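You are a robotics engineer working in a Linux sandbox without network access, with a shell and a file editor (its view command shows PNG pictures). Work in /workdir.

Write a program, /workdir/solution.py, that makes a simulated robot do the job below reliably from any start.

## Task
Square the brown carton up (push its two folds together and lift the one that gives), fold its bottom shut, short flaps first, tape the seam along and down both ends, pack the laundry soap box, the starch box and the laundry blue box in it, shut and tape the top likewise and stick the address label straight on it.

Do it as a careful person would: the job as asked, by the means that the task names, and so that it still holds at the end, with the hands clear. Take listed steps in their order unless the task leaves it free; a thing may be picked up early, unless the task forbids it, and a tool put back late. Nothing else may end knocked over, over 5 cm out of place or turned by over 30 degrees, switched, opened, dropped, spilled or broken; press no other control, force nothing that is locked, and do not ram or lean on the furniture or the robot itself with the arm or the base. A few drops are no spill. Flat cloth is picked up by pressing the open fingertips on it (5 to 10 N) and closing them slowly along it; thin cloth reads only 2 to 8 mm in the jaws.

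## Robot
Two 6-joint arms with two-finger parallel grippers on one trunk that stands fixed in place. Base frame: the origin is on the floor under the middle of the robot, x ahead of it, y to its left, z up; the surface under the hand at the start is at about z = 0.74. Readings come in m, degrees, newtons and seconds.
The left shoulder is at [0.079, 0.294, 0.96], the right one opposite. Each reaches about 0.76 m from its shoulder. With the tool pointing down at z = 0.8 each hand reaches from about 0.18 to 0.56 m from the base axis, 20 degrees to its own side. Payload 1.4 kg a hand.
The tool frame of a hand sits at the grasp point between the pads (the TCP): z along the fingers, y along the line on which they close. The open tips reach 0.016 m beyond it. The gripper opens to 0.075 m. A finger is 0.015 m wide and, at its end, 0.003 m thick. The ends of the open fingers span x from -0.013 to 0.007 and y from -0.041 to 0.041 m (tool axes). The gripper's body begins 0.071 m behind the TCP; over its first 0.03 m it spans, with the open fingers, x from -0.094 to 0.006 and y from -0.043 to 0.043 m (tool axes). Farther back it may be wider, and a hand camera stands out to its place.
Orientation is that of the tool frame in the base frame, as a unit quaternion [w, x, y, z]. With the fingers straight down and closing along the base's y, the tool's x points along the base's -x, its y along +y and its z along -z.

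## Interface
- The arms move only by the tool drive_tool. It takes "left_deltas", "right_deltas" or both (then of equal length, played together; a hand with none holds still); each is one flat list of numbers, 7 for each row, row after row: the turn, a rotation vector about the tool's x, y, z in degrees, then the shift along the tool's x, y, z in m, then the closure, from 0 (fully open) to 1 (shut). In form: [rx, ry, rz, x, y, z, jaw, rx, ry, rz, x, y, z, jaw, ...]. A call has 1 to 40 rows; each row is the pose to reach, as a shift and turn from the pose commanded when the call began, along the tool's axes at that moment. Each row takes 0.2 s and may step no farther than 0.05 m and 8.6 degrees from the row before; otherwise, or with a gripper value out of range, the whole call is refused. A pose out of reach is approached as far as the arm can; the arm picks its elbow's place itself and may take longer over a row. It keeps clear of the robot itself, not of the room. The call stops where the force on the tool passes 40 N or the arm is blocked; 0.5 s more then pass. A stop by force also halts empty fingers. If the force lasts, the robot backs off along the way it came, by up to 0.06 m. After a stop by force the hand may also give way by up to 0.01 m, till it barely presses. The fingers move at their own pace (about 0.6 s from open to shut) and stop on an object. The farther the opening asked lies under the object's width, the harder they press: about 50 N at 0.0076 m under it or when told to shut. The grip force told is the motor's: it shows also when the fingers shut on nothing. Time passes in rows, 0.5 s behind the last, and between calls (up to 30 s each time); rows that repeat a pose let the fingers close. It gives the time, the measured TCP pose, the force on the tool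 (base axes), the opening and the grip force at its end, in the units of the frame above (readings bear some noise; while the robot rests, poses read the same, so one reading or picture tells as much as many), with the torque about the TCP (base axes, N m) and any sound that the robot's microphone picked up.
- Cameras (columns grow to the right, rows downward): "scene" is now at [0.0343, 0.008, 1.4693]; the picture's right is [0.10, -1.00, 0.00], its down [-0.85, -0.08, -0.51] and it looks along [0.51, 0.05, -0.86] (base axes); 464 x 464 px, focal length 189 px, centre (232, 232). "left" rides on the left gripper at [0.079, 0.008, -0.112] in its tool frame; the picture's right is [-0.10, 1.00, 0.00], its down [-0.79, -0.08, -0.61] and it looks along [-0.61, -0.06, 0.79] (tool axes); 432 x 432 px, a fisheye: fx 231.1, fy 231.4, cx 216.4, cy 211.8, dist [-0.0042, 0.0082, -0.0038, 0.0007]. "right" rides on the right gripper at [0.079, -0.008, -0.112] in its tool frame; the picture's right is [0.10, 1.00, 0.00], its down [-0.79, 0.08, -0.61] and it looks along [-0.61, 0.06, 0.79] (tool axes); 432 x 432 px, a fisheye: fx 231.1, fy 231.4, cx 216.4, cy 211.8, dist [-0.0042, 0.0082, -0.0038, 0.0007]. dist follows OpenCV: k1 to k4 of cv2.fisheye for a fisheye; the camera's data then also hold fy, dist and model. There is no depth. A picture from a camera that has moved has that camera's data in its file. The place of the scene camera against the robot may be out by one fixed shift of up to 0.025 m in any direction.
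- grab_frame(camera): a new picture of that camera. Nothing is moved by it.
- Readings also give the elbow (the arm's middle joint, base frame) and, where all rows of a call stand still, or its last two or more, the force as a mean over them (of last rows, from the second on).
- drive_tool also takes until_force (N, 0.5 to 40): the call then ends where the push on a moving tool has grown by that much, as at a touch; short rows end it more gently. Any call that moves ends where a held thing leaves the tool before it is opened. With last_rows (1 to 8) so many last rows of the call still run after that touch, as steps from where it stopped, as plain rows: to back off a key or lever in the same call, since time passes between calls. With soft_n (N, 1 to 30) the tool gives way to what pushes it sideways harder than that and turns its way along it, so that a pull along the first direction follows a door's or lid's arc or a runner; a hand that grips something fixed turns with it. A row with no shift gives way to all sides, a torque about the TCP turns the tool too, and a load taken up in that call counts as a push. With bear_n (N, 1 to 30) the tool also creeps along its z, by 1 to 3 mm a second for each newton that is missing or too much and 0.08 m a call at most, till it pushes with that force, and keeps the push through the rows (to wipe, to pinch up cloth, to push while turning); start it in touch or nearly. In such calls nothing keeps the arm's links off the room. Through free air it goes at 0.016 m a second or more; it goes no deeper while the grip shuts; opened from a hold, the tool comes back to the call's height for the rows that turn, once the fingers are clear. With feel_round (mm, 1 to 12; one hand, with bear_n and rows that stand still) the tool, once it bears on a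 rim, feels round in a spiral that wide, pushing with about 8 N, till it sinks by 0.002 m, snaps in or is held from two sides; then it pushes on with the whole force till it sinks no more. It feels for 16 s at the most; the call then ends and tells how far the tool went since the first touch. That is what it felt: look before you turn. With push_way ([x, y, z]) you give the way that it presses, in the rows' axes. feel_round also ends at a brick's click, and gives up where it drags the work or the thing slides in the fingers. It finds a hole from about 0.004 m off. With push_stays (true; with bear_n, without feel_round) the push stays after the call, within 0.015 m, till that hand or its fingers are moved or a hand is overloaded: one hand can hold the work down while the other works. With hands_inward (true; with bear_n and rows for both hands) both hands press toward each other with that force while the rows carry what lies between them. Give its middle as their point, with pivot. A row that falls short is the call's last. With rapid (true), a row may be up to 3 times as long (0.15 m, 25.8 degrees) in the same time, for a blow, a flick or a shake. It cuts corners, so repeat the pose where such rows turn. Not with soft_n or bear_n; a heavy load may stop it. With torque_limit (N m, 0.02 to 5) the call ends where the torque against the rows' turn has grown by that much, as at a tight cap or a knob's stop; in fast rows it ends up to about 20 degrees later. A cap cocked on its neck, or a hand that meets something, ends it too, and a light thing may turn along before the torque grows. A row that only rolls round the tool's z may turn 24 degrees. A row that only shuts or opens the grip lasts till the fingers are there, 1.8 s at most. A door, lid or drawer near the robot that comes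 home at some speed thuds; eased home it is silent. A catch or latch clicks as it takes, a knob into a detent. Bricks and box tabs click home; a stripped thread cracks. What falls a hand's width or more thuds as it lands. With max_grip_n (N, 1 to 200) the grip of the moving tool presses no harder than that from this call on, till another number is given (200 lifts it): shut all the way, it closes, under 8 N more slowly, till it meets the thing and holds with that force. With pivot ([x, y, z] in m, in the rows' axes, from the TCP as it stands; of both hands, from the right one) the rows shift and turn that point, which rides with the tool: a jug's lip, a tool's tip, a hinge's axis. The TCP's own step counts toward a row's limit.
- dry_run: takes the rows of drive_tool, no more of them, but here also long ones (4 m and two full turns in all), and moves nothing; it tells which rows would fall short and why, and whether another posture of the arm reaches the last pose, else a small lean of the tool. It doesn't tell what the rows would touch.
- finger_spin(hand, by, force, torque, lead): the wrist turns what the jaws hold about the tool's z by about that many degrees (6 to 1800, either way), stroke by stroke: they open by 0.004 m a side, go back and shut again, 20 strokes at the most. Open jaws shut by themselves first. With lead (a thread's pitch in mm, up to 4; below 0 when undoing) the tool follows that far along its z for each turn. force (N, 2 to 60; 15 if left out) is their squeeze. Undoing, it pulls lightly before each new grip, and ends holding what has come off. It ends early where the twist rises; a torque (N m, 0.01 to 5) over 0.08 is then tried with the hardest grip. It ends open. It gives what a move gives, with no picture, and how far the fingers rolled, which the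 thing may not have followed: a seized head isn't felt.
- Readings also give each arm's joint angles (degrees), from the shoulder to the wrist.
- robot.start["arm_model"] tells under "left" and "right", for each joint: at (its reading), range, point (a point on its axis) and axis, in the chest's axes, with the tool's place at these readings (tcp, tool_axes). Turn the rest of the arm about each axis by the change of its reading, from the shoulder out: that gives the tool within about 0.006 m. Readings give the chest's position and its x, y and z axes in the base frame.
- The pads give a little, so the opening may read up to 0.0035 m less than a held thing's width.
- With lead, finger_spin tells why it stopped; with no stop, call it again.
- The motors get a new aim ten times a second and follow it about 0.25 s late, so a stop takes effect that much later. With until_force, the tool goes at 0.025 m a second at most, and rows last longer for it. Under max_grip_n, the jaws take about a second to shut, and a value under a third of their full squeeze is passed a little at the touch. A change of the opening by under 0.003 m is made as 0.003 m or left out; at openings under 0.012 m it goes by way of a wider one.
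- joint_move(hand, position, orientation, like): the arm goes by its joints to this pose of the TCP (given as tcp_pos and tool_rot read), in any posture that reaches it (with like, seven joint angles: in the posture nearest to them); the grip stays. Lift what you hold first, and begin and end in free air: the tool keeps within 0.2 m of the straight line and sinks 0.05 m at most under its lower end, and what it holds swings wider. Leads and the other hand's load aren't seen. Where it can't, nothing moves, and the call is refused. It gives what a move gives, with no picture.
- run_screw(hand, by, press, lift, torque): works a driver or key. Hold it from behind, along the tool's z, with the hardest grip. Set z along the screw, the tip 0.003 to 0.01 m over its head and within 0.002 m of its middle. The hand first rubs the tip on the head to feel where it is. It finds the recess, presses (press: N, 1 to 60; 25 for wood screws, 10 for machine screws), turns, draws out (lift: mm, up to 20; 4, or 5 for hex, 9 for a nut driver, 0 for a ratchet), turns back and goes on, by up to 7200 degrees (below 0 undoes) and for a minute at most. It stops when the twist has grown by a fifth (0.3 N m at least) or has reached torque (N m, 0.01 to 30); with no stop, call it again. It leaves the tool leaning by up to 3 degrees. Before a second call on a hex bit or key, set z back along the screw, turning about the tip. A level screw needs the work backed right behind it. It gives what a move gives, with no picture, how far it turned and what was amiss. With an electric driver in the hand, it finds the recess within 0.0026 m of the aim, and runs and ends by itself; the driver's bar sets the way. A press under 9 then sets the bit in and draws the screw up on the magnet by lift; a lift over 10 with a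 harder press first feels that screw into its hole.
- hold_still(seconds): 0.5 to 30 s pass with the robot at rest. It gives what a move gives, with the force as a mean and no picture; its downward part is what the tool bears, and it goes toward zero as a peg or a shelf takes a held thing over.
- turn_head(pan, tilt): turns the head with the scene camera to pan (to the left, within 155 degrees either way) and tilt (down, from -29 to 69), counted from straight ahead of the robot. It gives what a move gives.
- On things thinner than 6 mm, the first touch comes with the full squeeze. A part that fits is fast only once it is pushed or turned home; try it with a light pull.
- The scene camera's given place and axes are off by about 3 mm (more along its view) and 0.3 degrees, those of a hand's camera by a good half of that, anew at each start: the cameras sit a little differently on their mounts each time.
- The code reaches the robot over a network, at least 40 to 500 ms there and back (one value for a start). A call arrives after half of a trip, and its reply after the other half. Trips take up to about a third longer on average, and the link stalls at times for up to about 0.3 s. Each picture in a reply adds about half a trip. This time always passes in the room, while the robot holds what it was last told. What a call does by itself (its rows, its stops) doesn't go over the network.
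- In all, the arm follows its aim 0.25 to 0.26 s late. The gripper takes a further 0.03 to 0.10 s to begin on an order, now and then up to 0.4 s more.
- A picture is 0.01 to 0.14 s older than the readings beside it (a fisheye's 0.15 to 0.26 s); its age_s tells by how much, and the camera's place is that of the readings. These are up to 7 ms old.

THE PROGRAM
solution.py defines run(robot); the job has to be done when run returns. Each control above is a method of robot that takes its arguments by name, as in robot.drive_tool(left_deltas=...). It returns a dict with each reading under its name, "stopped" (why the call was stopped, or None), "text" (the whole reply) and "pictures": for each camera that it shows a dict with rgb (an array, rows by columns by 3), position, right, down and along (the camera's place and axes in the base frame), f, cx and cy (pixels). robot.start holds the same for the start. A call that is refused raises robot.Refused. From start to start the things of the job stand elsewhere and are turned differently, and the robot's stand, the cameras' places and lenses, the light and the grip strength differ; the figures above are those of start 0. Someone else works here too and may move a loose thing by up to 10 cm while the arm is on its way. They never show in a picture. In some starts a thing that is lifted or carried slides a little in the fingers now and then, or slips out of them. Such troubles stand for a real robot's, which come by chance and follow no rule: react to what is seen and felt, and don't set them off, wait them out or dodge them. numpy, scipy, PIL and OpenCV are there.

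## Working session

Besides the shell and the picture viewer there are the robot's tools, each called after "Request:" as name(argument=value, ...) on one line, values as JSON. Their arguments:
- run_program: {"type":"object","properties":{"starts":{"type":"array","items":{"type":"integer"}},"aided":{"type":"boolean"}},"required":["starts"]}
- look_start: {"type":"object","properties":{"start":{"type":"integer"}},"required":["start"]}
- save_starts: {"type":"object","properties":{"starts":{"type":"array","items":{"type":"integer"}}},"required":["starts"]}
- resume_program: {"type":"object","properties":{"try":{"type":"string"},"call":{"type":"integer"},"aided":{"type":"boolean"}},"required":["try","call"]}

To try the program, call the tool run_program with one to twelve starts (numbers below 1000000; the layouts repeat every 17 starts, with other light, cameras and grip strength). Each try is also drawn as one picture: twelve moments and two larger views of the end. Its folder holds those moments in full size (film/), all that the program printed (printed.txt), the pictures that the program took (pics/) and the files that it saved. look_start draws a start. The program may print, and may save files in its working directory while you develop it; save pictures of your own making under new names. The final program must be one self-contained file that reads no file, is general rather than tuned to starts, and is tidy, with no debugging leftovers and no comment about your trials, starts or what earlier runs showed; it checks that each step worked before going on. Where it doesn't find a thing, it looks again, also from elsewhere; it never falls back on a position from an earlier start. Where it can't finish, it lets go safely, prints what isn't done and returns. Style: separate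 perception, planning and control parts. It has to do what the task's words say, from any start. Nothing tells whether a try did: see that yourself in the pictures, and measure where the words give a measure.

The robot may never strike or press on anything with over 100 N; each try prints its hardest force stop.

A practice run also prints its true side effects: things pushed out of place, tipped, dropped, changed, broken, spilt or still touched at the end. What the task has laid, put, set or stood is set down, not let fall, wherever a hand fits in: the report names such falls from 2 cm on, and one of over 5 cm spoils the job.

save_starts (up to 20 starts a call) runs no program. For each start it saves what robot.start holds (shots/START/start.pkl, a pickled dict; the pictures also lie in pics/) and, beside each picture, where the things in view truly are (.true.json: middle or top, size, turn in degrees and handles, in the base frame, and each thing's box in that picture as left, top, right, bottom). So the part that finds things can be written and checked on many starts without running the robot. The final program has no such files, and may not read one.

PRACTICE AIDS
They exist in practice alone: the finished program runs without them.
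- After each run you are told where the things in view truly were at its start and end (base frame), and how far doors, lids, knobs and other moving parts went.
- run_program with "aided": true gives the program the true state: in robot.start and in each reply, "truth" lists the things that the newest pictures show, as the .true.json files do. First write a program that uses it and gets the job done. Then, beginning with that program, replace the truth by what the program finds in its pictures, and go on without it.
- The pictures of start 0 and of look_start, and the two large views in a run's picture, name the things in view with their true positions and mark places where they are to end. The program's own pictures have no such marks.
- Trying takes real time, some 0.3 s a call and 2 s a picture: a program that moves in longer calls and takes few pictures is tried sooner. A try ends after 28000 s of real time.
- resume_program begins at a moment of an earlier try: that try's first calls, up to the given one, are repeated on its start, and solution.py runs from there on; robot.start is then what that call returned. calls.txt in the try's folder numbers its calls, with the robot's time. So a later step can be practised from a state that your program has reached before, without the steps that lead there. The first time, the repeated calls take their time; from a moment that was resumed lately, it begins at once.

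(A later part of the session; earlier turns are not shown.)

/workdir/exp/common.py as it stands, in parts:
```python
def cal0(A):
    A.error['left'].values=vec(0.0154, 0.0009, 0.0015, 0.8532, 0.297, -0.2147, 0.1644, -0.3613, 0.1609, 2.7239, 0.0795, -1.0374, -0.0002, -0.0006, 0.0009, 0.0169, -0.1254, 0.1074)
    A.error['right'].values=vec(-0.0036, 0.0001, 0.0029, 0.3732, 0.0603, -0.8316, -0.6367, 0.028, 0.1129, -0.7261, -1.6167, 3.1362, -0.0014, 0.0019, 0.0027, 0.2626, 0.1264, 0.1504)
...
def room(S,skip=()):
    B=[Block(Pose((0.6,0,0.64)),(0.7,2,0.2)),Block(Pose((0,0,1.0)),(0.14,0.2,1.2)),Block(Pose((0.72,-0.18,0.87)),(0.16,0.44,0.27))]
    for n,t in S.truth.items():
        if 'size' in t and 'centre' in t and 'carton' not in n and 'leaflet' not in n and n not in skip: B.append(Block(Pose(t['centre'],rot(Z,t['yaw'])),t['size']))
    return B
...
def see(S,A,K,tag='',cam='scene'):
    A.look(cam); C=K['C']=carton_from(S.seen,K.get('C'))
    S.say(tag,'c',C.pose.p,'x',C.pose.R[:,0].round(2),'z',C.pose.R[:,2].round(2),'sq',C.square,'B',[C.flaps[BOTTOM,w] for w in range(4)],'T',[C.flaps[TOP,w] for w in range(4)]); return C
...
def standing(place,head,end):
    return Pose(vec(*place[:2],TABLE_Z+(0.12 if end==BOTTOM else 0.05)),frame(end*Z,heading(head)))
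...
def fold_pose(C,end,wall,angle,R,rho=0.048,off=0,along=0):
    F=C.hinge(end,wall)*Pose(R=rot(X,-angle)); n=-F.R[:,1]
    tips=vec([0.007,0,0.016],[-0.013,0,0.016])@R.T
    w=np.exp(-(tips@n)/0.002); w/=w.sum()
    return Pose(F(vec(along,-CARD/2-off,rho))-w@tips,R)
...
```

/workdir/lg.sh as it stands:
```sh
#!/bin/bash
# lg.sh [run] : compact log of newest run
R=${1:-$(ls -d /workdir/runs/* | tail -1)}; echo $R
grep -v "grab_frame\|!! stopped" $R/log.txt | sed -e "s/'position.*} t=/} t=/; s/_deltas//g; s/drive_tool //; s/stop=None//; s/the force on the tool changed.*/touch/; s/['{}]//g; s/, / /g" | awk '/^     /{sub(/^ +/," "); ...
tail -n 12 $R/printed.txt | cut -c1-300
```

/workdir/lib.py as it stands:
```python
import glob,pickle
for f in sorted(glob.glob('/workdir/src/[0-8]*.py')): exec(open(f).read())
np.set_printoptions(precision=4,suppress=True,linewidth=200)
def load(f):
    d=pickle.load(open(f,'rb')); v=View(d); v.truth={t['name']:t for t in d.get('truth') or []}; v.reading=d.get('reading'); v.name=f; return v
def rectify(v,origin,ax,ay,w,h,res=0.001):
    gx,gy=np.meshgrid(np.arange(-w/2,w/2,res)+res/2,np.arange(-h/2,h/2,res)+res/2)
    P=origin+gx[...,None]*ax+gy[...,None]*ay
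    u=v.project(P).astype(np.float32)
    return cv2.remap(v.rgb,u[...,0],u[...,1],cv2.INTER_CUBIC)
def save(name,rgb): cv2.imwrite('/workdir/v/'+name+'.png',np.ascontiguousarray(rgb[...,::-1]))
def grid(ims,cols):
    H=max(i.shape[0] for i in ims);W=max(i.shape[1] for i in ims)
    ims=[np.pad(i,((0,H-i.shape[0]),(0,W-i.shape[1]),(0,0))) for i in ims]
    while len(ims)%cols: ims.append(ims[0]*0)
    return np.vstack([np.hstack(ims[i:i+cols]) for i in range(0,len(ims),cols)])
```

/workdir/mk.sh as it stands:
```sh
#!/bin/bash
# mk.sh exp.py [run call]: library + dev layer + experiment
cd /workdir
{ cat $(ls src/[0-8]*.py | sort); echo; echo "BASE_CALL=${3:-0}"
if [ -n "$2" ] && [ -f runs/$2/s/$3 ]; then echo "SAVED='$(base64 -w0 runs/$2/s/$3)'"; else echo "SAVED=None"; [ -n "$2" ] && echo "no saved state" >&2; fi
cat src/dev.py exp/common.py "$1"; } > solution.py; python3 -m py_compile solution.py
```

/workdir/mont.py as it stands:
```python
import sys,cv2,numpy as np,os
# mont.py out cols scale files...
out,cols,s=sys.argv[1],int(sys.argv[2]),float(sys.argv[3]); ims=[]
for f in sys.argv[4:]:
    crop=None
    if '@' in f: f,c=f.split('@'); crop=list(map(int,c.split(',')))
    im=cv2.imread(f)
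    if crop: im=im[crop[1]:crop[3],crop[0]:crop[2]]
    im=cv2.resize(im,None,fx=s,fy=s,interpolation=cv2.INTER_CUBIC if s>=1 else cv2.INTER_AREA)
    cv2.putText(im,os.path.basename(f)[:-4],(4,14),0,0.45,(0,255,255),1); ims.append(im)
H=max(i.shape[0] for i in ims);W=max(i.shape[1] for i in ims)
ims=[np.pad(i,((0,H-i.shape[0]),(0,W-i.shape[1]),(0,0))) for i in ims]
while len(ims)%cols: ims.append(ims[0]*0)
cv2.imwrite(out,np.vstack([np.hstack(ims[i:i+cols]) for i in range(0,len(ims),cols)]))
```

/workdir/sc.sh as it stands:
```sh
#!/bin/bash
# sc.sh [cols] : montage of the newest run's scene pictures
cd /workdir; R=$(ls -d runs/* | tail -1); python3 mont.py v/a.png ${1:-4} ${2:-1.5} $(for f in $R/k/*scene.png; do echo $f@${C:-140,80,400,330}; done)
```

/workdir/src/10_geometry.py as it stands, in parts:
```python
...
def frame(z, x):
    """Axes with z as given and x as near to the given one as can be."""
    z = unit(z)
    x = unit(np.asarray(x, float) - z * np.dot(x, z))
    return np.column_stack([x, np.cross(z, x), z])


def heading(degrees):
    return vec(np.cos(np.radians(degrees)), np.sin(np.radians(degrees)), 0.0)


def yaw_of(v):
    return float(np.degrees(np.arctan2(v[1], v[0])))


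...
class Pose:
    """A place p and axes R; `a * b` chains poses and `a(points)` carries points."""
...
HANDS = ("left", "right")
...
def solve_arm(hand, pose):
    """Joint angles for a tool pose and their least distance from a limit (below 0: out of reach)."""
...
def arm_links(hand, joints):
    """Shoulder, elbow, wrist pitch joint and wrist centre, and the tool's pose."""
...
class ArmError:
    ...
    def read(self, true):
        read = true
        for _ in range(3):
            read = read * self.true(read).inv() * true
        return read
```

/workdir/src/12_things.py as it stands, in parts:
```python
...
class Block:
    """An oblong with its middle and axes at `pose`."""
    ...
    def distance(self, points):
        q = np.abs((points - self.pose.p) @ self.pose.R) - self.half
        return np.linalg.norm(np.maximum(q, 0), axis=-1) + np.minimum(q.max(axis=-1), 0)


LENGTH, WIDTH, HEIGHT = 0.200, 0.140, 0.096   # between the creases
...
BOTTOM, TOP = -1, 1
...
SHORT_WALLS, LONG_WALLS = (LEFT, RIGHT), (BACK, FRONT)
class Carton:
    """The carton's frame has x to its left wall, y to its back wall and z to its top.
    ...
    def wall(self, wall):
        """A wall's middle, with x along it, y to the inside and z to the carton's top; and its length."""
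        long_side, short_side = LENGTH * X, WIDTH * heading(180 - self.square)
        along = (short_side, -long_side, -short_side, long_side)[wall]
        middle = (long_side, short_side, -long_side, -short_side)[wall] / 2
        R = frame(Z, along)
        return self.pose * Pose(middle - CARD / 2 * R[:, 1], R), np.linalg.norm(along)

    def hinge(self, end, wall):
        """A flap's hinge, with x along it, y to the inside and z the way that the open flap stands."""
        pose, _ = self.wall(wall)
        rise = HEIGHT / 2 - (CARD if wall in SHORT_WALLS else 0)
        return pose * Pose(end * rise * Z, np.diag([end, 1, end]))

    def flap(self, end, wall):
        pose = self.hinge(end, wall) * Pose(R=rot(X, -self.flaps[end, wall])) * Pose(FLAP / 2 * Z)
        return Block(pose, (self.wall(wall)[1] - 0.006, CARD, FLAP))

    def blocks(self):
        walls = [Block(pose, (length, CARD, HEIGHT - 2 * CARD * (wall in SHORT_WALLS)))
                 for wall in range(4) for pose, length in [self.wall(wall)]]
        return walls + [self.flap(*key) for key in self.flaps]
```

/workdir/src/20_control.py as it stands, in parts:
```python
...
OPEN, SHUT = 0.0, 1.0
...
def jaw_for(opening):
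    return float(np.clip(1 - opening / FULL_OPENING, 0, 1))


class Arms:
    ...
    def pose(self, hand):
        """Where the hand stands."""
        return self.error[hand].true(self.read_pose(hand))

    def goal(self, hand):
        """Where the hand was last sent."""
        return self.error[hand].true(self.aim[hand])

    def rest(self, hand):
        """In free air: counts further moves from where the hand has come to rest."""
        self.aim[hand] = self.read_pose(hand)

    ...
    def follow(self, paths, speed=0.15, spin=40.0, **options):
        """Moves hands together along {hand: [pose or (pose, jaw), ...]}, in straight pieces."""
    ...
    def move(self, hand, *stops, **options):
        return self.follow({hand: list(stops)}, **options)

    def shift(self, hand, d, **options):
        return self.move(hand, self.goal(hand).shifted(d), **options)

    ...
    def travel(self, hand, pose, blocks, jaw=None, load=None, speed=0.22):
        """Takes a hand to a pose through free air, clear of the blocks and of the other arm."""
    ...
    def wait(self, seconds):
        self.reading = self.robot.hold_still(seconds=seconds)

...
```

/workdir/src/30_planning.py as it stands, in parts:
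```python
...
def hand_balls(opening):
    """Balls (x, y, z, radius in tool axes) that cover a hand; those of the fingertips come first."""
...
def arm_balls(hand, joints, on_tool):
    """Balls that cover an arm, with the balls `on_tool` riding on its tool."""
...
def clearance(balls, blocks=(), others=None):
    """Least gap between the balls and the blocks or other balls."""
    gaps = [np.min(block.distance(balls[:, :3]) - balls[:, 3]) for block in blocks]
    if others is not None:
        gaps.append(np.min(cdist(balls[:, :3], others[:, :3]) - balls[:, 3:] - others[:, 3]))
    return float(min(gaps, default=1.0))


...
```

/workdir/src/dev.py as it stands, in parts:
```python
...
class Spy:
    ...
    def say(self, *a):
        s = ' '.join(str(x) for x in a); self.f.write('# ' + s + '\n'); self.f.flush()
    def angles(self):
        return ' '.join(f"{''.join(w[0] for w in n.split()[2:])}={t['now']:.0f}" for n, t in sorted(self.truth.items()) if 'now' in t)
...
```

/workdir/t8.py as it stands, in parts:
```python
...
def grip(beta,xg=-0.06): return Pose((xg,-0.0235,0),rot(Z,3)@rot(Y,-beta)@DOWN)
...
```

```bash
cd /workdir && python3 - <<'E'
from lib import *
D=pickle.load(open('runs/026_start0/dry.pkl','rb'))
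rows=[]
for h,p,R,op,oR,t in D[:260]:
    j=solve_arm(h,Pose(p,R))[0]; B=arm_balls(h,j,hand_balls(0)); d=np.hypot(B[:,0],B[:,1])-B[:,3]; i=d.argmin()
    if 'body' in t or 'every' in t: rows.append((round(d[i],3),'X' if 'body' in t else '.',i-len(B),B[i,:3].round(2)))
rows.sort(key=lambda r:r[0])
print(''.join(r[1] for r in rows)); print([r[0] for r in rows[::15]])
for r in rows:
    if r[1]=='X' and r[0]>0.09 or r[1]=='.' and r[0]<0.115: print(*r)
rows=[]
for h,p,R,op,oR,t in D[260:]:
    B=arm_balls(h,solve_arm(h,Pose(p,R))[0],hand_balls(0)); O=arm_balls('right',solve_arm('right',Pose(op,oR))[0],hand_balls(0))
    g=cdist(B[:,:3],O[:,:3])-B[:,3:]-O[:,3]; i,k=np.unravel_index(g.argmin(),g.shape)
    if 'every' in t or 'other arm' in t and 'no clear' in t: rows.append((round(g.min(),3),'X' if 'other' in t else '.',i,k))
rows.sort(); print(''.join(r[1] for r in rows)); print([r[0] for r in rows[::15]]); print([(float(r[0]),int(r[2]),int(r[3])) for r in rows if r[1]=='X'],len(hand_balls(0)))
E
```

```text
.X.XXX.....X.....X....X....X.....X....X.....................XX.X.........XX.....XX.......................X..........X........X.X..................................................X.....X...........................X.........................................
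[np.float64(0.038), np.float64(0.081), np.float64(0.092), np.float64(0.103), np.float64(0.114), np.float64(0.12), np.float64(0.126), np.float64(0.133), np.float64(0.139), np.float64(0.141), np.float64(0.146), np.float64(0.153), np.float64(0.158), np.float64(0.165), np.float64(0.171), np.float64(0.177), np.float64(0.184)]
0.038 . -18 [0.07 0.02 1.13]
0.059 . -13 [ 0.08 -0.02  0.98]
0.068 . -5 [ 0.11 -0.    1.18]
0.07 . -13 [ 0.09 -0.03  0.93]
0.07 . -5 [0.11 0.02 1.15]
0.071 . -7 [0.11 0.03 1.12]
0.071 . -8 [0.1  0.04 1.12]
0.074 . -6 [0.11 0.01 1.2 ]
0.076 . -5 [0.12 0.   1.14]
0.08 . -18 [0.11 0.01 1.04]
0.081 . -10 [0.12 0.05 1.08]
0.082 . -13 [0.1  0.03 1.01]
0.085 . -13 [0.1  0.04 1.02]
0.086 . -13 [ 0.1  -0.04  0.89]
0.087 . -5 [0.12 0.04 1.17]
0.088 . -7 [0.13 0.03 1.1 ]
0.089 . -13 [0.1  0.06 0.97]
0.089 . -7 [0.13 0.01 1.13]
0.089 . -18 [ 0.12 -0.01  1.15]
0.09 . -10 [0.11 0.08 1.13]
0.09 . -7 [0.13 0.01 1.12]
0.091 . -6 [0.12 0.04 1.19]
0.092 . -13 [0.12 0.   0.97]
0.092 . -4 [0.13 0.02 1.2 ]
0.092 . -5 [0.12 0.05 1.13]
0.093 X -7 [0.13 0.04 1.1 ]
0.094 . -13 [ 0.12 -0.02  0.92]
0.094 . -4 [0.13 0.03 1.16]
0.095 . -10 [0.12 0.08 1.12]
0.095 . -5 [0.13 0.02 1.12]
0.097 X -18 [0.13 0.   0.95]
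0.098 . -13 [ 0.12 -0.01  0.96]
0.099 . -13 [ 0.12 -0.04  0.96]
0.099 . -7 [0.13 0.04 1.13]
0.101 . -7 [0.14 0.03 1.15]
0.101 . -6 [0.13 0.06 1.15]
0.102 . -5 [0.14 0.02 1.18]
0.103 . -10 [0.13 0.08 1.12]
0.104 . -18 [0.12 0.07 1.14]
0.105 . -4 [0.14 0.03 1.14]
0.105 . -6 [0.14 0.04 1.14]
0.105 . -13 [ 0.11 -0.06  0.9 ]
0.106 . -6 [0.14 0.02 1.13]
0.106 . -5 [0.14 0.03 1.18]
0.108 . -10 [0.13 0.09 1.13]
0.108 . -8 [0.13 0.06 1.15]
0.108 . -7 [0.14 0.04 1.14]
0.108 . -6 [0.14 0.04 1.15]
0.11 . -13 [ 0.13 -0.03  1.01]
0.112 . -2 [0.15 0.04 1.12]
0.112 . -7 [0.14 0.05 1.13]
0.113 . -7 [0.14 0.05 1.13]
0.114 X -18 [0.15 0.   0.89]
0.114 X -3 [0.14 0.06 0.95]
0.114 . -6 [0.15 0.04 1.15]
0.114 X -6 [0.15 0.05 1.04]
0.114 . -5 [0.15 0.04 1.13]
0.119 X -4 [0.15 0.06 1.07]
0.12 X -18 [0.15 0.04 0.98]
0.122 X -18 [0.15 0.01 0.99]
0.122 X -37 [0.13 0.03 0.87]
0.133 X -6 [0.16 0.07 1.08]
0.138 X -13 [ 0.14 -0.07  0.88]
0.14 X -13 [0.16 0.02 0.89]
0.14 X -13 [ 0.14 -0.08  0.88]
0.157 X -13 [0.17 0.06 0.86]
0.16 X -13 [0.16 0.09 0.83]
0.171 X -13 [0.16 0.12 0.85]
XXX..X...XXX...XX.XXXX.XX..X.........X.......X.........X....X..........................................................................................................................................................................
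[np.float64(-0.01), np.float64(-0.006), np.float64(-0.0), np.float64(0.005), np.float64(0.01), np.float64(0.017), np.float64(0.021), np.float64(0.025), np.float64(0.03), np.float64(0.033), np.float64(0.036), np.float64(0.04), np.float64(0.046), np.float64(0.051), np.float64(0.058), np.float64(0.068)]
[(-0.01, 46, 44), (-0.01, 46, 81), (-0.009, 82, 81), (-0.008, 81, 81), (-0.007, 48, 81), (-0.007, 81, 81), (-0.007, 81, 82), (-0.006, 46, 81), (-0.006, 81, 49), (-0.005, 53, 13), (-0.005, 58, 49), (-0.005, 81, 47), (-0.005, 81, 81), (-0.002, 81, 48), (-0.002, 81, 82), (-0.001, 81, 80), (0.001, 18, 49), (0.005, 81, 65), (0.008, 81, 65), (0.01, 81, 80)] 71
```

```bash
cd /workdir && python3 - <<'E'
from lib import *
D=pickle.load(open('runs/026_start0/dry.pkl','rb'))
J=[];L=[]
for h,p,R,op,oR,t in D[:260]:
    j=solve_arm(h,Pose(p,R))[0]
    if 'body' in t: print(j.round(),arm_links(h,j)[0][1:].round(2).tolist(),t[t.index('short by'):][:34])
    if 'body' in t or 'every' in t: J.append(j);L.append('body' in t)
J=np.array(J);L=np.array(L)
print(solve_arm('left',Pose((0.329,-0.0322,0.814),frame(np.cos(.436)*heading(-45)-np.sin(.436)*Z,heading(45))))[0].round())
G=[[' ']*60 for _ in range(30)]
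for j,l in zip(J,L): G[int((j[2]-50)/5)][int((j[0]-30))if j[0]<90 else 59]='X' if l else '.'
for i,g in enumerate(G): print(50+5*i,''.join(g))
E
```

```text
[ 71.  40. 137. -52. 139.  71.] [[0.12, 0.12, 1.16], [0.15, 0.05, 0.92], [0.17, -0.01, 0.88]] short by 0.016 m and 12.0 degrees;
[ 53.  24. 124.   9. 103.  32.] [[0.14, 0.2, 1.2], [0.25, 0.06, 1.02], [0.26, 0.03, 0.96]] short by 0.008 m and 6.0 degrees; 
[ 73.  25. 126.  28. 157.  37.] [[0.1, 0.18, 1.2], [0.15, 0.01, 1.01], [0.15, 0.01, 0.94]] short by 0.016 m and 12.0 degrees;
[ 56.  -3. 162. -37. 127.  74.] [[0.06, 0.29, 1.22], [0.14, 0.18, 1.02], [0.18, 0.12, 0.98]] short by 0.013 m and 27.0 degrees;
[ 82.  42. 113.  -2. 140. -44.] [[0.09, 0.11, 1.16], [0.11, -0.05, 0.96], [0.12, -0.09, 0.89]] short by 0.033 m and 5.0 degrees; 
[ 78.   5. 149.  -9. 113. -70.] [[0.07, 0.26, 1.22], [0.1, 0.1, 1.03], [0.11, 0.06, 0.97]] short by 0.007 m and 0.0 degrees; 
[ 69.  17. 131.  -1. 136.  91.] [[0.09, 0.21, 1.21], [0.16, 0.04, 1.03], [0.17, 0.0, 0.97]] short by 0.045 m and 49.0 degrees;
[ 34.  27. 162. -62.  81.  61.] [[0.18, 0.22, 1.2], [0.19, 0.21, 0.94], [0.24, 0.18, 0.9]] short by 0.023 m and 23.0 degrees;
[ 71.  31. 141. -52. 108. -76.] [[0.11, 0.15, 1.19], [0.14, 0.06, 0.95], [0.16, 0.0, 0.91]] short by 0.004 m and 1.0 degrees; 
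[ 79.  34. 117.   9. 123. -34.] [[0.09, 0.14, 1.18], [0.12, -0.03, 0.99], [0.13, -0.06, 0.92]] short by 0.053 m and 6.0 degrees; 
[ 62.  21. 139. -37. 112.  75.] [[0.11, 0.2, 1.21], [0.18, 0.08, 1.0], [0.21, 0.02, 0.96]] short by 0.036 m and 32.0 degrees;
[ 82.  57.  76.   3. 135. -48.] [[0.09, 0.06, 1.11], [0.12, -0.16, 0.98], [0.13, -0.21, 0.93]] short by 0.014 m and 2.0 degrees; 
[ 61.  29. 119. -14.  93.  59.] [[0.13, 0.17, 1.19], [0.22, 0.01, 1.01], [0.24, -0.03, 0.96]] short by 0.009 m and 5.0 degrees; 
[ 75.  57.  71.  27. 140.  42.] [[0.12, 0.07, 1.11], [0.18, -0.15, 1.0], [0.19, -0.19, 0.94]] short by 0.034 m and 13.0 degrees;
[ 67.  34. 117.  -9. 119.  67.] [[0.13, 0.14, 1.18], [0.19, -0.01, 0.99], [0.21, -0.05, 0.93]] short by 0.052 m and 32.0 degrees;
[ 65.  12. 157. -33.  89. -66.] [[0.09, 0.23, 1.22], [0.14, 0.14, 0.99], [0.16, 0.09, 0.94]] short by 0.02 m and 2.0 degrees; n
[ 70.  18. 129.  15.  98. -63.] [[0.1, 0.2, 1.21], [0.16, 0.03, 1.04], [0.17, 0.01, 0.97]] short by 0.016 m and 1.0 degrees; 
[ 69.  15. 135.  15. 116.  -6.] [[0.09, 0.22, 1.21], [0.15, 0.05, 1.03], [0.16, 0.04, 0.96]] short by 0.003 m and 1.0 degrees; 
[ 82.  42.  94.  30. 136.  28.] [[0.09, 0.1, 1.16], [0.12, -0.11, 1.02], [0.12, -0.12, 0.95]] short by 0.04 m and 13.0 degrees; 
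[ 84.  58.  77.  50. 157.  88.] [[0.09, 0.06, 1.1], [0.11, -0.16, 0.97], [0.11, -0.15, 0.89]] short by 0.098 m and 48.0 degrees;
[ 72.  28. 115.  22. 132.  59.] [[0.11, 0.16, 1.19], [0.17, -0.02, 1.03], [0.17, -0.04, 0.96]] short by 0.05 m and 33.0 degrees; 
[ 76.  43.  98.   0. 107. -61.] [[0.11, 0.11, 1.15], [0.16, -0.09, 1.0], [0.17, -0.13, 0.94]] short by 0.025 m and 1.0 degrees; 
[ 32.  39. 150. -63.  38.  61.] [[0.22, 0.2, 1.16], [0.24, 0.19, 0.91], [0.29, 0.16, 0.87]] short by 0.017 m and 15.0 degrees;
[ 71.  43. 119.  -6. 148. -15.] [[0.13, 0.11, 1.15], [0.17, -0.02, 0.94], [0.18, -0.04, 0.87]] short by 0.011 m and 5.0 degrees; 
[ 63.  39. 147. -69. 106. -82.]
50                     .    .    .. .   ..   .   .             
55                     . . .  .   .. . . .   .                 
60                               ..   . .   .    .  .          
65                          .. .  ....     .   .     .         
70                .     .   . ... .   .   .   .X .             
75                        .     .    .   ..            XX      
80                         .    .  .  . .    . . .   .         
85                       . .  . .  ..  . .  . .  .   .         
90                 .    ......  . . ..  ... ...   . . X        
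95                     . . . ..  .   ..   ...  ..    .         
100                         . .   . .  .      .  . .            
105                . .        .       ...  ...   .              
110              .     ..  . ..  ..  .. . .    . .     X        
115                        .  ...  X... X    X       X          
120                       X.     .   .  . .               .     
125                 .  . .   . .          ..X .  .              
130               .        ...  .    .    XX                    
135             .  ..          ...  X    . .X                   
140         .             .  .    .     .    X                  
145                       . .      .         .     X            
150  X                      ..                                  
155     .                              X                        
160    X                  .  X            .                     
165                                                             
170                                                             
175                                                             
180                                                             
185                                                             
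190                                                             
195                             ..                .             
```

```bash
cd /workdir && python3 - <<'E'
from lib import *
import itertools
D=pickle.load(open('runs/026_start0/dry.pkl','rb'))
S=[]
for h,p,R,op,oR,t in D[:260]:
    if 'body' in t and 'no clear' in t or 'every' in t: S.append((arm_balls(h,solve_arm(h,Pose(p,R))[0],hand_balls(0)),'body' in t))
S.append((arm_balls('left',solve_arm('left',Pose((0.329,-0.0322,0.814),frame(np.cos(.436)*heading(-45)-np.sin(.436)*Z,heading(45))))[0],hand_balls(0)),True))
L=np.array([s[1] for s in S]); BB=np.array([s[0] for s in S]); res=[]
for a,w,lo,hi in itertools.product((0.1,),(0.05,0.08,0.1,0.12,0.15,0.2,0.25),(0.5,0.8,0.85,0.9),(0.9,0.92,0.94,0.96,0.98,1.0,1.03,1.06)):
    if hi<=lo: continue
    b=Block(Pose((0,0,(lo+hi)/2)),(2*a,2*w,hi-lo)); g=(b.distance(BB[...,:3])-BB[...,3]).min(1)
    res.append((int((g[~L]<g[L].max()).sum()),a,w,lo,hi,round(g[L].max(),3),round(g[~L].min(),3)))
for r in sorted(res)[:8]: print(r)
_,a,w,lo,hi,*_=sorted(res)[0]; b=Block(Pose((0,0,(lo+hi)/2)),(2*a,2*w,hi-lo)); G=(b.distance(BB[...,:3])-BB[...,3]); g=G.min(1); o=np.argsort(g)
for i in o[:50]: print('X' if L[i] else '.',round(g[i],3),G[i].argmin()-83,BB[i,G[i].argmin(),:3].round(2),end=' | ')
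E
```

```text
(35, 0.1, 0.15, 0.5, 0.9, np.float64(0.047), np.float64(-0.02))
(35, 0.1, 0.15, 0.8, 0.9, np.float64(0.047), np.float64(-0.02))
(35, 0.1, 0.15, 0.85, 0.9, np.float64(0.048), np.float64(-0.02))
(35, 0.1, 0.2, 0.5, 0.9, np.float64(0.047), np.float64(-0.02))
(35, 0.1, 0.2, 0.8, 0.9, np.float64(0.047), np.float64(-0.02))
(35, 0.1, 0.2, 0.85, 0.9, np.float64(0.048), np.float64(-0.02))
(35, 0.1, 0.25, 0.5, 0.9, np.float64(0.047), np.float64(-0.02))
(35, 0.1, 0.25, 0.8, 0.9, np.float64(0.047), np.float64(-0.02))
X -0.028 -18 [ 0.09 -0.15  0.9 ] | X -0.027 -13 [ 0.1  -0.03  0.85] | X -0.025 -18 [ 0.1  -0.08  0.91] | . -0.02 -13 [ 0.1  -0.04  0.89] | . -0.019 -13 [0.1  0.13 0.9 ] | X -0.014 -13 [ 0.11 -0.02  0.84] | . -0.012 -13 [ 0.11 -0.06  0.9 ] | . -0.005 -13 [ 0.12 -0.16  0.89] | X -0.002 -37 [0.11 0.02 0.88] | . -0.002 -13 [ 0.12 -0.02  0.92] | X 0.002 -19 [ 0.13 -0.06  0.92] | . 0.005 -13 [ 0.13 -0.15  0.89] | . 0.005 -13 [ 0.1  -0.18  0.91] | . 0.007 -13 [ 0.13 -0.03  0.91] | . 0.007 -13 [0.13 0.09 0.91] | X 0.008 -13 [0.13 0.11 0.85] | . 0.008 -13 [ 0.09 -0.03  0.93] | X 0.011 -3 [0.15 0.05 0.92] | . 0.012 -13 [ 0.13 -0.08  0.92] | . 0.012 -13 [ 0.14 -0.11  0.89] | . 0.012 -13 [ 0.1  -0.17  0.93] | . 0.012 -13 [0.13 0.09 0.91] | X 0.017 -13 [ 0.14 -0.1   0.82] | . 0.018 -13 [0.14 0.08 0.88] | X 0.019 -37 [0.13 0.03 0.87] | X 0.02 -13 [ 0.14 -0.08  0.87] | X 0.02 -13 [ 0.14 -0.08  0.88] | X 0.021 -13 [ 0.14 -0.07  0.88] | X 0.021 -18 [0.15 0.02 0.93] | . 0.023 -13 [0.15 0.15 0.88] | X 0.023 -37 [ 0.14 -0.02  0.88] | X 0.023 -3 [0.16 0.1  0.92] | X 0.024 -18 [ 0.16 -0.05  0.88] | . 0.025 -13 [ 0.14 -0.14  0.93] | X 0.025 -13 [0.15 0.16 0.89] | . 0.026 -13 [0.15 0.05 0.91] | . 0.026 -13 [0.15 0.02 0.91] | . 0.028 -13 [ 0.14 -0.07  0.93] | . 0.031 -13 [0.15 0.01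 0.91] | . 0.031 -13 [ 0.16 -0.12  0.89] | . 0.032 -13 [ 0.15 -0.16  0.92] | X 0.033 -13 [0.16 0.12 0.85] | X 0.034 -18 [ 0.11 -0.2   0.94] | . 0.034 -13 [0.13 0.01 0.95] | X 0.034 -13 [ 0.16 -0.15  0.81] | . 0.035 -13 [ 0.12 -0.04  0.96] | . 0.037 -3 [0.17 0.11 0.94] | X 0.037 -13 [0.16 0.09 0.83] | . 0.039 -37 [0.14 0.   0.93] | . 0.04 -13 [ 0.16 -0.01  0.91] | 
```

```bash
cd /workdir && python3 - <<'E'
from lib import *
import itertools
D=pickle.load(open('runs/026_start0/dry.pkl','rb'))
S=[]
for h,p,R,op,oR,t in D[:260]:
    if 'body' in t and 'no clear' in t or 'every' in t: S.append((arm_balls(h,solve_arm(h,Pose(p,R))[0],hand_balls(0)),'body' in t))
S.append((arm_balls('left',solve_arm('left',Pose((0.329,-0.0322,0.814),frame(np.cos(.436)*heading(-45)-np.sin(.436)*Z,heading(45))))[0],hand_balls(0)),True))
L=np.array([s[1] for s in S]); BB=np.array([s[0] for s in S]); res=[]
for a,w,hi in itertools.product((0.08,0.1,0.12,0.14,0.16,0.18,0.2),(0.05,0.1,0.15,0.2,0.25,0.4),np.arange(0.76,0.93,0.01)):
    b=Block(Pose((0,0,hi/2)),(2*a,2*w,hi)); g=(b.distance(BB[...,:3])-BB[...,3]).min(1)
    res.append((int((g[~L]<g[L].max()).sum()),a,w,round(hi,2),round(g[L].max(),3),round(g[~L].min(),3)))
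for r in sorted(res)[:6]: print(*r)
E
```

```text
3 0.18 0.25 0.87 -0.014 -0.025
3 0.18 0.4 0.87 -0.014 -0.025
3 0.2 0.4 0.89 -0.035 -0.045
4 0.18 0.4 0.88 -0.019 -0.028
4 0.18 0.4 0.89 -0.026 -0.038
4 0.2 0.4 0.9 -0.04 -0.048
```

```bash
cd /workdir && python3 - <<'E'
s=open('exp/common.py').read()
s=s.replace("Block(Pose((0,0,1.0)),(0.14,0.2,1.2))","Block(Pose((0,0,1.0)),(0.1,0.1,1.2)),Block(Pose((0,0,0.7)),(0.33,0.8,0.32))")
s+='''
SHUT_BALLS=hand_balls(0)
def tilted(head,fore,side,cam):
    return frame(np.tan(np.radians(fore))*heading(head)+np.tan(np.radians(side))*heading(head+90)-Z,heading(head+180+cam))
def stroke_options(C,end,wall,hand,cands,blocks,angs,rho,along):
    out=[]
    for par,R in cands:
        P=[fold_pose(C,end,wall,a,R,rho,0,along) for a in angs]
        sol=[solve_arm(hand,p) for p in P]; m=min(s[1] for s in sol)
        if m<6: continue
        B=np.array([arm_balls(hand,s[0],SHUT_BALLS) for s in sol])
        g=clearance(B.reshape(-1,4),blocks)
        if g>0: out.append((min(g,m/1000),par,R,B))
    return sorted(out,key=lambda o:-o[0])
def plan_shorts(C,end,blocks,angs=(0,30,60,90,112),rho=0.055):
    near,far=sorted(SHORT_WALLS,key=lambda w:C.wall(w)[0].p[0]); head=yaw_of(C.wall(far)[0].p-C.wall(near)[0].p)
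    B=blocks+C.blocks()[:4]+[C.flap(end,w) for w in LONG_WALLS]; res=[]
    for off in (0,0.012,0.024):
        al=lambda w: off*np.sign(C.hinge(end,w).R[:,0]@heading(head-90))
        L=stroke_options(C,end,near,'left',[((p,q,c),tilted(head,p,q,c)) for p in (25,35,45,55) for q in (0,-12,-24,-36) for c in (0,-30,-60,-90)],B,angs,rho,al(near))
        R=stroke_options(C,end,far,'right',[((p,q,c),tilted(head,p,q,c)) for p in (5,15,25,35,45) for q in (-15,0,15) for c in (45,70,90,110)],B,angs,rho,al(far))
        for l in L[:25]:
            for r in R[:25]:
                g=min(clearance(a,(),b) for a,b in zip(l[3],r[3]))
                res.append((round(min(l[0],r[0],g*0.7),4),off,l[1],r[1],round(l[0],3),round(r[0],3),round(g,3),{'left':(near,l[2],al(near)),'right':(far,r[2],al(far))}))
    return sorted(res,key=lambda r:-r[0])
'''
open('exp/common.py','w').write(s)
E
cat > t10.py <<'E'
from lib import *
exec(open('exp/common.py').read())
class S: truth={}
for end in (BOTTOM,TOP):
  for place,head in (((0.44,-0.2),0),((0.44,-0.2),-20),((0.47,-0.27),-20),((0.51,-0.2),-10),((0.38,-0.1),10)):
    C=Carton(standing(place,head,end)); r=plan_shorts(C,end,room(S)[:3]); print(end,place,head,*[[float(x) if isinstance(x,float) else x for x in q[:-1]] for q in r[:2]])
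E
time python3 t10.py
```

```text
-1 (0.44, -0.2) 0 [0.0058, 0.012, (55, -36, -30), (15, 15, 110), 0.007, 0.01, 0.008] [0.0047, 0.024, (55, -36, -30), (25, 15, 70), 0.009, 0.009, 0.007]
-1 (0.44, -0.2) -20 [0.0116, 0.012, (45, -24, -30), (15, 15, 70), 0.016, 0.012, 0.018] [0.0116, 0.012, (55, 0, 0), (15, 15, 70), 0.012, 0.012, 0.017]
-1 (0.47, -0.27) -20 [0.0098, 0.012, (45, -36, -60), (15, 15, 70), 0.01, 0.012, 0.018] [0.0098, 0.012, (45, -36, -60), (15, 15, 110), 0.01, 0.01, 0.014]
-1 (0.51, -0.2) -10 [0.0087, 0.024, (55, -36, -30), (25, 15, 70), 0.009, 0.009, 0.013] [0.0046, 0.012, (55, -36, -30), (25, 15, 90), 0.007, 0.007, 0.007]
-1 (0.38, -0.1) 10 [0.0098, 0.012, (45, -36, -60), (15, 15, 110), 0.01, 0.01, 0.016] [0.0098, 0.012, (45, -36, -60), (15, 15, 90), 0.01, 0.01, 0.016]
1 (0.44, -0.2) 0 [0.0098, 0.012, (35, -36, -60), (15, 15, 70), 0.011, 0.012, 0.014] [0.0098, 0.012, (45, -36, -60), (15, 15, 110), 0.01, 0.01, 0.017]
1 (0.44, -0.2) -20 [0.0152, 0.024, (45, -12, 0), (5, 15, 90), 0.02, 0.018, 0.022] [0.0145, 0.012, (45, -24, -30), (5, 15, 70), 0.016, 0.015, 0.035]
1 (0.47, -0.27) -20 [0.0106, 0.012, (55, -12, 0), (15, 15, 70), 0.011, 0.012, 0.028] [0.0106, 0.012, (55, -12, 0), (5, 15, 90), 0.011, 0.011, 0.018]
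1 (0.51, -0.2) -10 [0.0101, 0.012, (55, -12, 0), (15, 15, 90), 0.011, 0.01, 0.015] [0.0098, 0.012, (45, -36, -60), (15, 15, 110), 0.01, 0.01, 0.017]
1 (0.38, -0.1) 10 [0.0126, 0.024, (35, -36, -60), (5, 15, 90), 0.013, 0.018, 0.028] [0.011, 0.012, (35, -36, -60), (5, 15, 70), 0.011, 0.015, 0.025]
real	0m8.430s
user	0m8.440s
sys	0m0.080s
```

```bash
cd /workdir && cat >> exp/common.py <<'E'
def fold_shorts(S,A,K,end):
    C=see(S,A,K); r=plan_shorts(C,end,room(S))[0]; S.say(r[:-1]); G=r[-1]
    P=lambda h,a,off=0: fold_pose(C,end,G[h][0],a,G[h][1],0.055,off,G[h][2])
    for h in ('right','left'):
        A.travel(h,P(h,0,0.03),room(S)+C.blocks(),SHUT); A.rest(h)
    def go(*angs): A.follow({h:[P(h,a) for a in angs] for h in HANDS},speed=0.04); S.say(angs,S.angles())
    go(0,15); go(30,45); go(60,75); see(S,A,K); go(90); go(100,112); see(S,A,K); go(100,90,75,60); see(S,A,K)
    A.follow({h:[A.goal(h)*Pose(-0.07*Z)] for h in HANDS}); A.wait(3); return see(S,A,K)
E
cat > exp/e20.py <<'E'
def main(S,A,K):
    cal0(A); C=see(S,A,K)
    A.shift('right',-0.02*Z,until_force=4); C=see(S,A,K,'landed')
    for i in range(2):
        A.shift('right',C.pose.R[:,0]*WIDTH*np.cos(np.radians(C.square)),speed=0.04); C=see(S,A,K,'dragged')
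    A.grip('right',jaw_for(0.03)); A.move('right',A.goal('right')*Pose(-0.06*Z))
    fold_shorts(S,A,K,BOTTOM)
E
./mk.sh exp/e20.py 024_start0 59
```

```text
(no output)
```

Request:
resume_program(try="024_start0", call=59, aided=true)

```text
start 0: the program ran to its end; ended at 109 s after 24 calls; force stops 0; side effects: none; picture: runs/027_start0/film.png
truly, at the start (base frame, m): brown carton middle [0.445, -0.088, 0.742], turned -88.0 degrees; laundry soap box middle [0.358, 0.17, 0.755], turned -145.0 degrees; brown carton inside top [0.403, -0.09, 0.813], turned -88.0 degrees; starch box middle [0.535, 0.088, 0.758], turned -168.0 degrees; laundry blue box middle [0.346, 0.267, 0.757], turned 44.0 degrees; address label middle [0.499, 0.217, 0.815], turned -71.0 degrees; brown carton left bottom flap middle [0.364, -0.061, 0.748], turned to 0.0 degrees (shut 90.0, open 0.0); label feeder middle [0.523, 0.225, 0.777], turned -71.0 degrees; brown carton front bottom flap middle [0.361, -0.092, 0.742], turned to 0.0 degrees (shut 90.0, open 0.0); brown carton left wall middle [0.444, -0.058, 0.748], turned to 2.0 degrees (shut 90.0, open 0.0); brown carton back bottom flap middle [0.366, -0.231, 0.751], turned to 0.0 degrees (shut 90.0, open 0.0); brown carton back wall middle [0.45, -0.228, 0.751], turned to 178.0 degrees (shut 90.0, open 0.0); brown carton left top flap middle [0.524, -0.055, 0.748], turned to 0.0 degrees (shut 90.0, open 0.0); brown carton front top flap middle [0.529, -0.085, 0.742], turned to 0.0 degrees (shut 90.0, open 0.0); brown carton back top flap middle [0.534, -0.225, 0.751], turned to 0.0 degrees (shut 90.0, open 0.0)
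truly, at the end (base frame, m): brown carton middle [0.458, -0.122, 0.859], turned -178.0 degrees; laundry soap box middle [0.358, 0.17, 0.755], turned -145.0 degrees; brown carton inside top [0.46, -0.193, 0.901], turned -178.0 degrees; starch box middle [0.535, 0.088, 0.758], turned -168.0 degrees; laundry blue box middle [0.346, 0.267, 0.757], turned 44.0 degrees; address label middle [0.499, 0.217, 0.815], turned -71.0 degrees; brown carton left bottom flap middle [0.56, -0.19, 0.939], turned to 0.0 degrees (shut 90.0, open 0.0); brown carton back bottom flap middle [0.459, -0.27, 0.943], turned to -7.5 degrees (shut 90.0, open 0.0); brown carton right bottom flap middle [0.357, -0.197, 0.939], turned to -0.0 degrees (shut 90.0, open 0.0); brown carton front bottom flap middle [0.458, -0.122, 0.943], turned to 0.1 degrees (shut 90.0, open 0.0); brown carton left wall middle [0.56, -0.19, 0.859], turned to 88.3 degrees (shut 90.0, open 0.0); brown carton back wall middle [0.459, -0.265, 0.859], turned to 91.7 degrees (shut 90.0, open 0.0); brown carton right wall middle [0.357, -0.197, 0.859], turned to 88.3 degrees (shut 90.0, open 0.0); brown carton left top flap middle [0.56, -0.19, 0.779], turned to 0.0 degrees (shut 90.0, open 0.0); brown carton back top flap middle [0.459, -0.265, 0.775], turned to -0.0 degrees (shut 90.0, open 0.0); brown carton front top flap middle [0.458, -0.122, 0.775], turned to 0.8 degrees (shut 90.0, open 0.0)
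truly, parts that move: brown carton left bottom flap turns from 90 (shut) to 0 (open) degrees: 0 at the start, 0 to 0 on the way, 0 at the end; brown carton front bottom flap turns from 90 (shut) to 0 (open) degrees: 0 at the start, 0 to 0.1 on the way, 0.1 at the end; brown carton left wall turns from 90 (shut) to 0 (open) degrees: 2 at the start, 2 to 90.1 on the way, 88.3 at the end; brown carton back bottom flap turns from 90 (shut) to 0 (open) degrees: 0 at the start, -27.1 to 0 on the way, -7.5 at the end; brown carton back wall turns from 90 (shut) to 0 (open) degrees: 178 at the start, 89.9 to 178 on the way, 91.7 at the end; brown carton left top flap turns from 90 (shut) to 0 (open) degrees: 0 at the start, 0 to 0 on the way, 0 at the end; brown carton front top flap turns from 90 (shut) to 0 (open) degrees: 0 at the start, 0 to 0.8 on the way, 0.8 at the end; brown carton back top flap turns from 90 (shut) to 0 (open) degrees: 0 at the start, 0 to 0 on the way, -0 at the end
```

```bash
cd /workdir && ./lg.sh; ./sc.sh 5 1.1
```

```text
/workdir/runs/027_start0

#  c [ 0.4408 -0.1964  0.8614] x [ 1.    0.01 -0.02] z [-0.02 -0.01 -1.  ] sq 77.3 B [0.0 -3.2 -0.0 0.1] T [0.0 0.0 0.2 0.0]
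61 right: 1 until_force: 4 t=82.4 stop=stopped in row 1 (right hand): touch R p=[0.4248 -0.2696 0.9654] F=[0.1 -0.2 -0.3] o=0.0024
# landed c [ 0.441  -0.1962  0.8606] x [ 1.    0.01 -0.01] z [-0.01 -0.   -1.  ] sq 77.7 B [0.0 -3.3 -0.0 0.1] T [0.0 -0.0 0.2 0.0]
63 right: 4 t=84.3  R p=[0.4539 -0.2699 0.9655] F=[-4.5 -0.4 0.1] o=0.0024
# dragged c [ 0.457  -0.1952  0.8607] x [ 1.    0.01 -0.01] z [-0.01 -0.01 -1.  ] sq 88.7 B [0.0 -2.8 -0.0 0.1] T [0.0 -0.0 0.2 0.0]
65 right: 1 t=85.7  R p=[0.4575 -0.2701 0.9655] F=[-3.7 0.8 -1.2] o=0.0024
# dragged c [ 0.4589 -0.1951  0.8609] x [ 1.    0.01 -0.02] z [-0.02 -0.01 -1.  ] sq 90.1 B [0.0 -2.8 -0.0 0.1] T [0.0 -0.0 0.2 0.0]
67 right: 1 t=87.2  R p=[0.4571 -0.2697 0.9651] F=[0.5 0.5 1.7] o=0.0297
68 right: 3 t=88.7  R p=[0.4464 -0.2713 1.0248] F=[-1.3 0.0 0.3] o=0.0297
#  c [ 0.4585 -0.1935  0.859 ] x [1.   0.04 0.  ] z [ 0.  0. -1.] sq 88.3 B [0.0 -7.5 -0.0 0.1] T [0.0 -0.0 0.2 0.0]
# (0.0017 0.012 (55 -36 -30) (25 15 70) 0.009 0.002 0.004)
70 right: 16 t=93.8  R p=[0.5866 -0.2001 0.9733] F=[1.9 0.1 0.5] o=0.0
71 left: 14 t=97.0  L p=[0.3366 -0.1783 1.0471] F=[-0.2 2.9 -0.5] o=0.0 !! left hand out of reach approached as far as the arm can: row 12 (row 12: the arm would meet the other arm; short by 0.007 m and 1.0 degrees) | the left forearm leant on something up to 
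72 left: 13 right: 13 t=97.9 stop=stopped in row 1 (left hand): the arm was blocked (forearm on the other arm); the commanded pose is now the measured one L p=[0.3367 -0.1781 1.0473] F=[0.7 -0.1 -0.2] o=0.0 R p=[0.5885 -0.201 0.973] F=[-0.5 -1.0 -0.2] o=0.0 !!
# (0 15) bbf=-8 btf=-0 bw=92 fbf=0 ftf=1 lbf=0 ltf=0 lw=88 rbf=-0 rtf=0 rw=88
73 left: 13 right: 13 t=98.8 stop=stopped in row 1 (left hand): the arm was blocked (forearm on the other arm); the commanded pose is now the measured one L p=[0.3369 -0.178 1.0475] F=[-0.3 0.7 -0.1] o=0.0 R p=[0.5883 -0.2012 0.973] F=[-2.4 -0.8 -1.0] o=0.0 !!
# (30 45) bbf=-8 btf=-0 bw=92 fbf=0 ftf=1 lbf=0 ltf=0 lw=88 rbf=-0 rtf=0 rw=88
74 left: 16 right: 16 t=99.8 stop=stopped in row 2 (left hand): the arm was blocked (forearm on the other arm); the commanded pose is now the measured one L p=[0.3372 -0.178 1.0476] F=[-0.8 1.2 -0.5] o=0.0 R p=[0.5886 -0.2015 0.974] F=[-3.8 -0.6 -1.2] o=0.0 !!
# (60 75) bbf=-8 btf=-0 bw=92 fbf=0 ftf=1 lbf=0 ltf=0 lw=88 rbf=-0 rtf=0 rw=88
#  c [ 0.4584 -0.1934  0.859 ] x [ 1.    0.04 -0.  ] z [-0.  0. -1.] sq 88.3 B [0.0 -7.5 -0.0 0.1] T [0.0 -0.0 0.2 0.0]
76 left: 17 right: 17 t=101.1  L p=[0.3374 -0.1783 1.0481] F=[-0.7 1.2 -1.9] o=0.0 R p=[0.5823 -0.2019 0.9674] F=[5.9 1.3 1.2] o=0.0 !! left hand out of reach approached as far as the arm can: row 1 (row 1: the arm would meet the other arm; short by 0.008 m an
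# (90,) bbf=-8 btf=-0 bw=92 fbf=0 ftf=1 lbf=0 ltf=0 lw=88 rbf=-0 rtf=0 rw=88
77 left: 20 right: 20 t=102.1 stop=stopped in row 2 (left hand): the arm was blocked (forearm on the other arm); the commanded pose is now the measured one L p=[0.3376 -0.1786 1.0483] F=[0.1 0.5 -0.4] o=0.0 R p=[0.5822 -0.2022 0.9676] F=[-2.6 -0.7 -1.5] o=0.0 
# (100 112) bbf=-8 btf=-0 bw=92 fbf=0 ftf=1 lbf=0 ltf=0 lw=88 rbf=-0 rtf=0 rw=88
#  c [ 0.4584 -0.1934  0.859 ] x [ 1.    0.04 -0.  ] z [-0.  0. -1.] sq 88.3 B [0.0 -7.5 -0.0 0.1] T [0.0 -0.0 0.2 0.0]
79 left: 24 right: 24 t=103.4 stop=stopped in row 1 (left hand): the arm was blocked (arm near the other arm); the commanded pose is now the measured one L p=[0.3378 -0.1785 1.0482] F=[-0.9 1.0 -1.9] o=0.0 R p=[0.5823 -0.2024 0.9679] F=[-3.3 -1.1 -1.4] o=0.0 !
# (100 90 75 60) bbf=-8 btf=-0 bw=92 fbf=0 ftf=1 lbf=0 ltf=0 lw=88 rbf=-0 rtf=0 rw=88
#  c [ 0.4584 -0.1934  0.859 ] x [ 1.    0.04 -0.  ] z [-0.  0. -1.] sq 88.3 B [0.0 -7.5 -0.0 0.1] T [0.0 -0.0 0.2 0.0]
81 left: 3 right: 3 t=105.1  L p=[0.2882 -0.1462 1.0844] F=[1.5 -2.9 1.3] o=0.0 R p=[0.5551 -0.219 1.0276] F=[-2.4 0.0 -2.3] o=0.0 !! stops so far: 5
82 hold_still seconds: 3 t=108.9  L p=[0.2876 -0.1459 1.0848] F=[1.7 -1.3 0.5] o=0.0 R p=[0.5554 -0.2193 1.0286] F=[0.1 -0.5 -0.9] o=0.0 !! stops so far: 5
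#  c [ 0.4584 -0.1934  0.859 ] x [ 1.    0.04 -0.  ] z [-0.  0. -1.] sq 88.3 B [0.0 -7.5 -0.0 0.1] T [0.0 -0.0 0.2 0.0]
```

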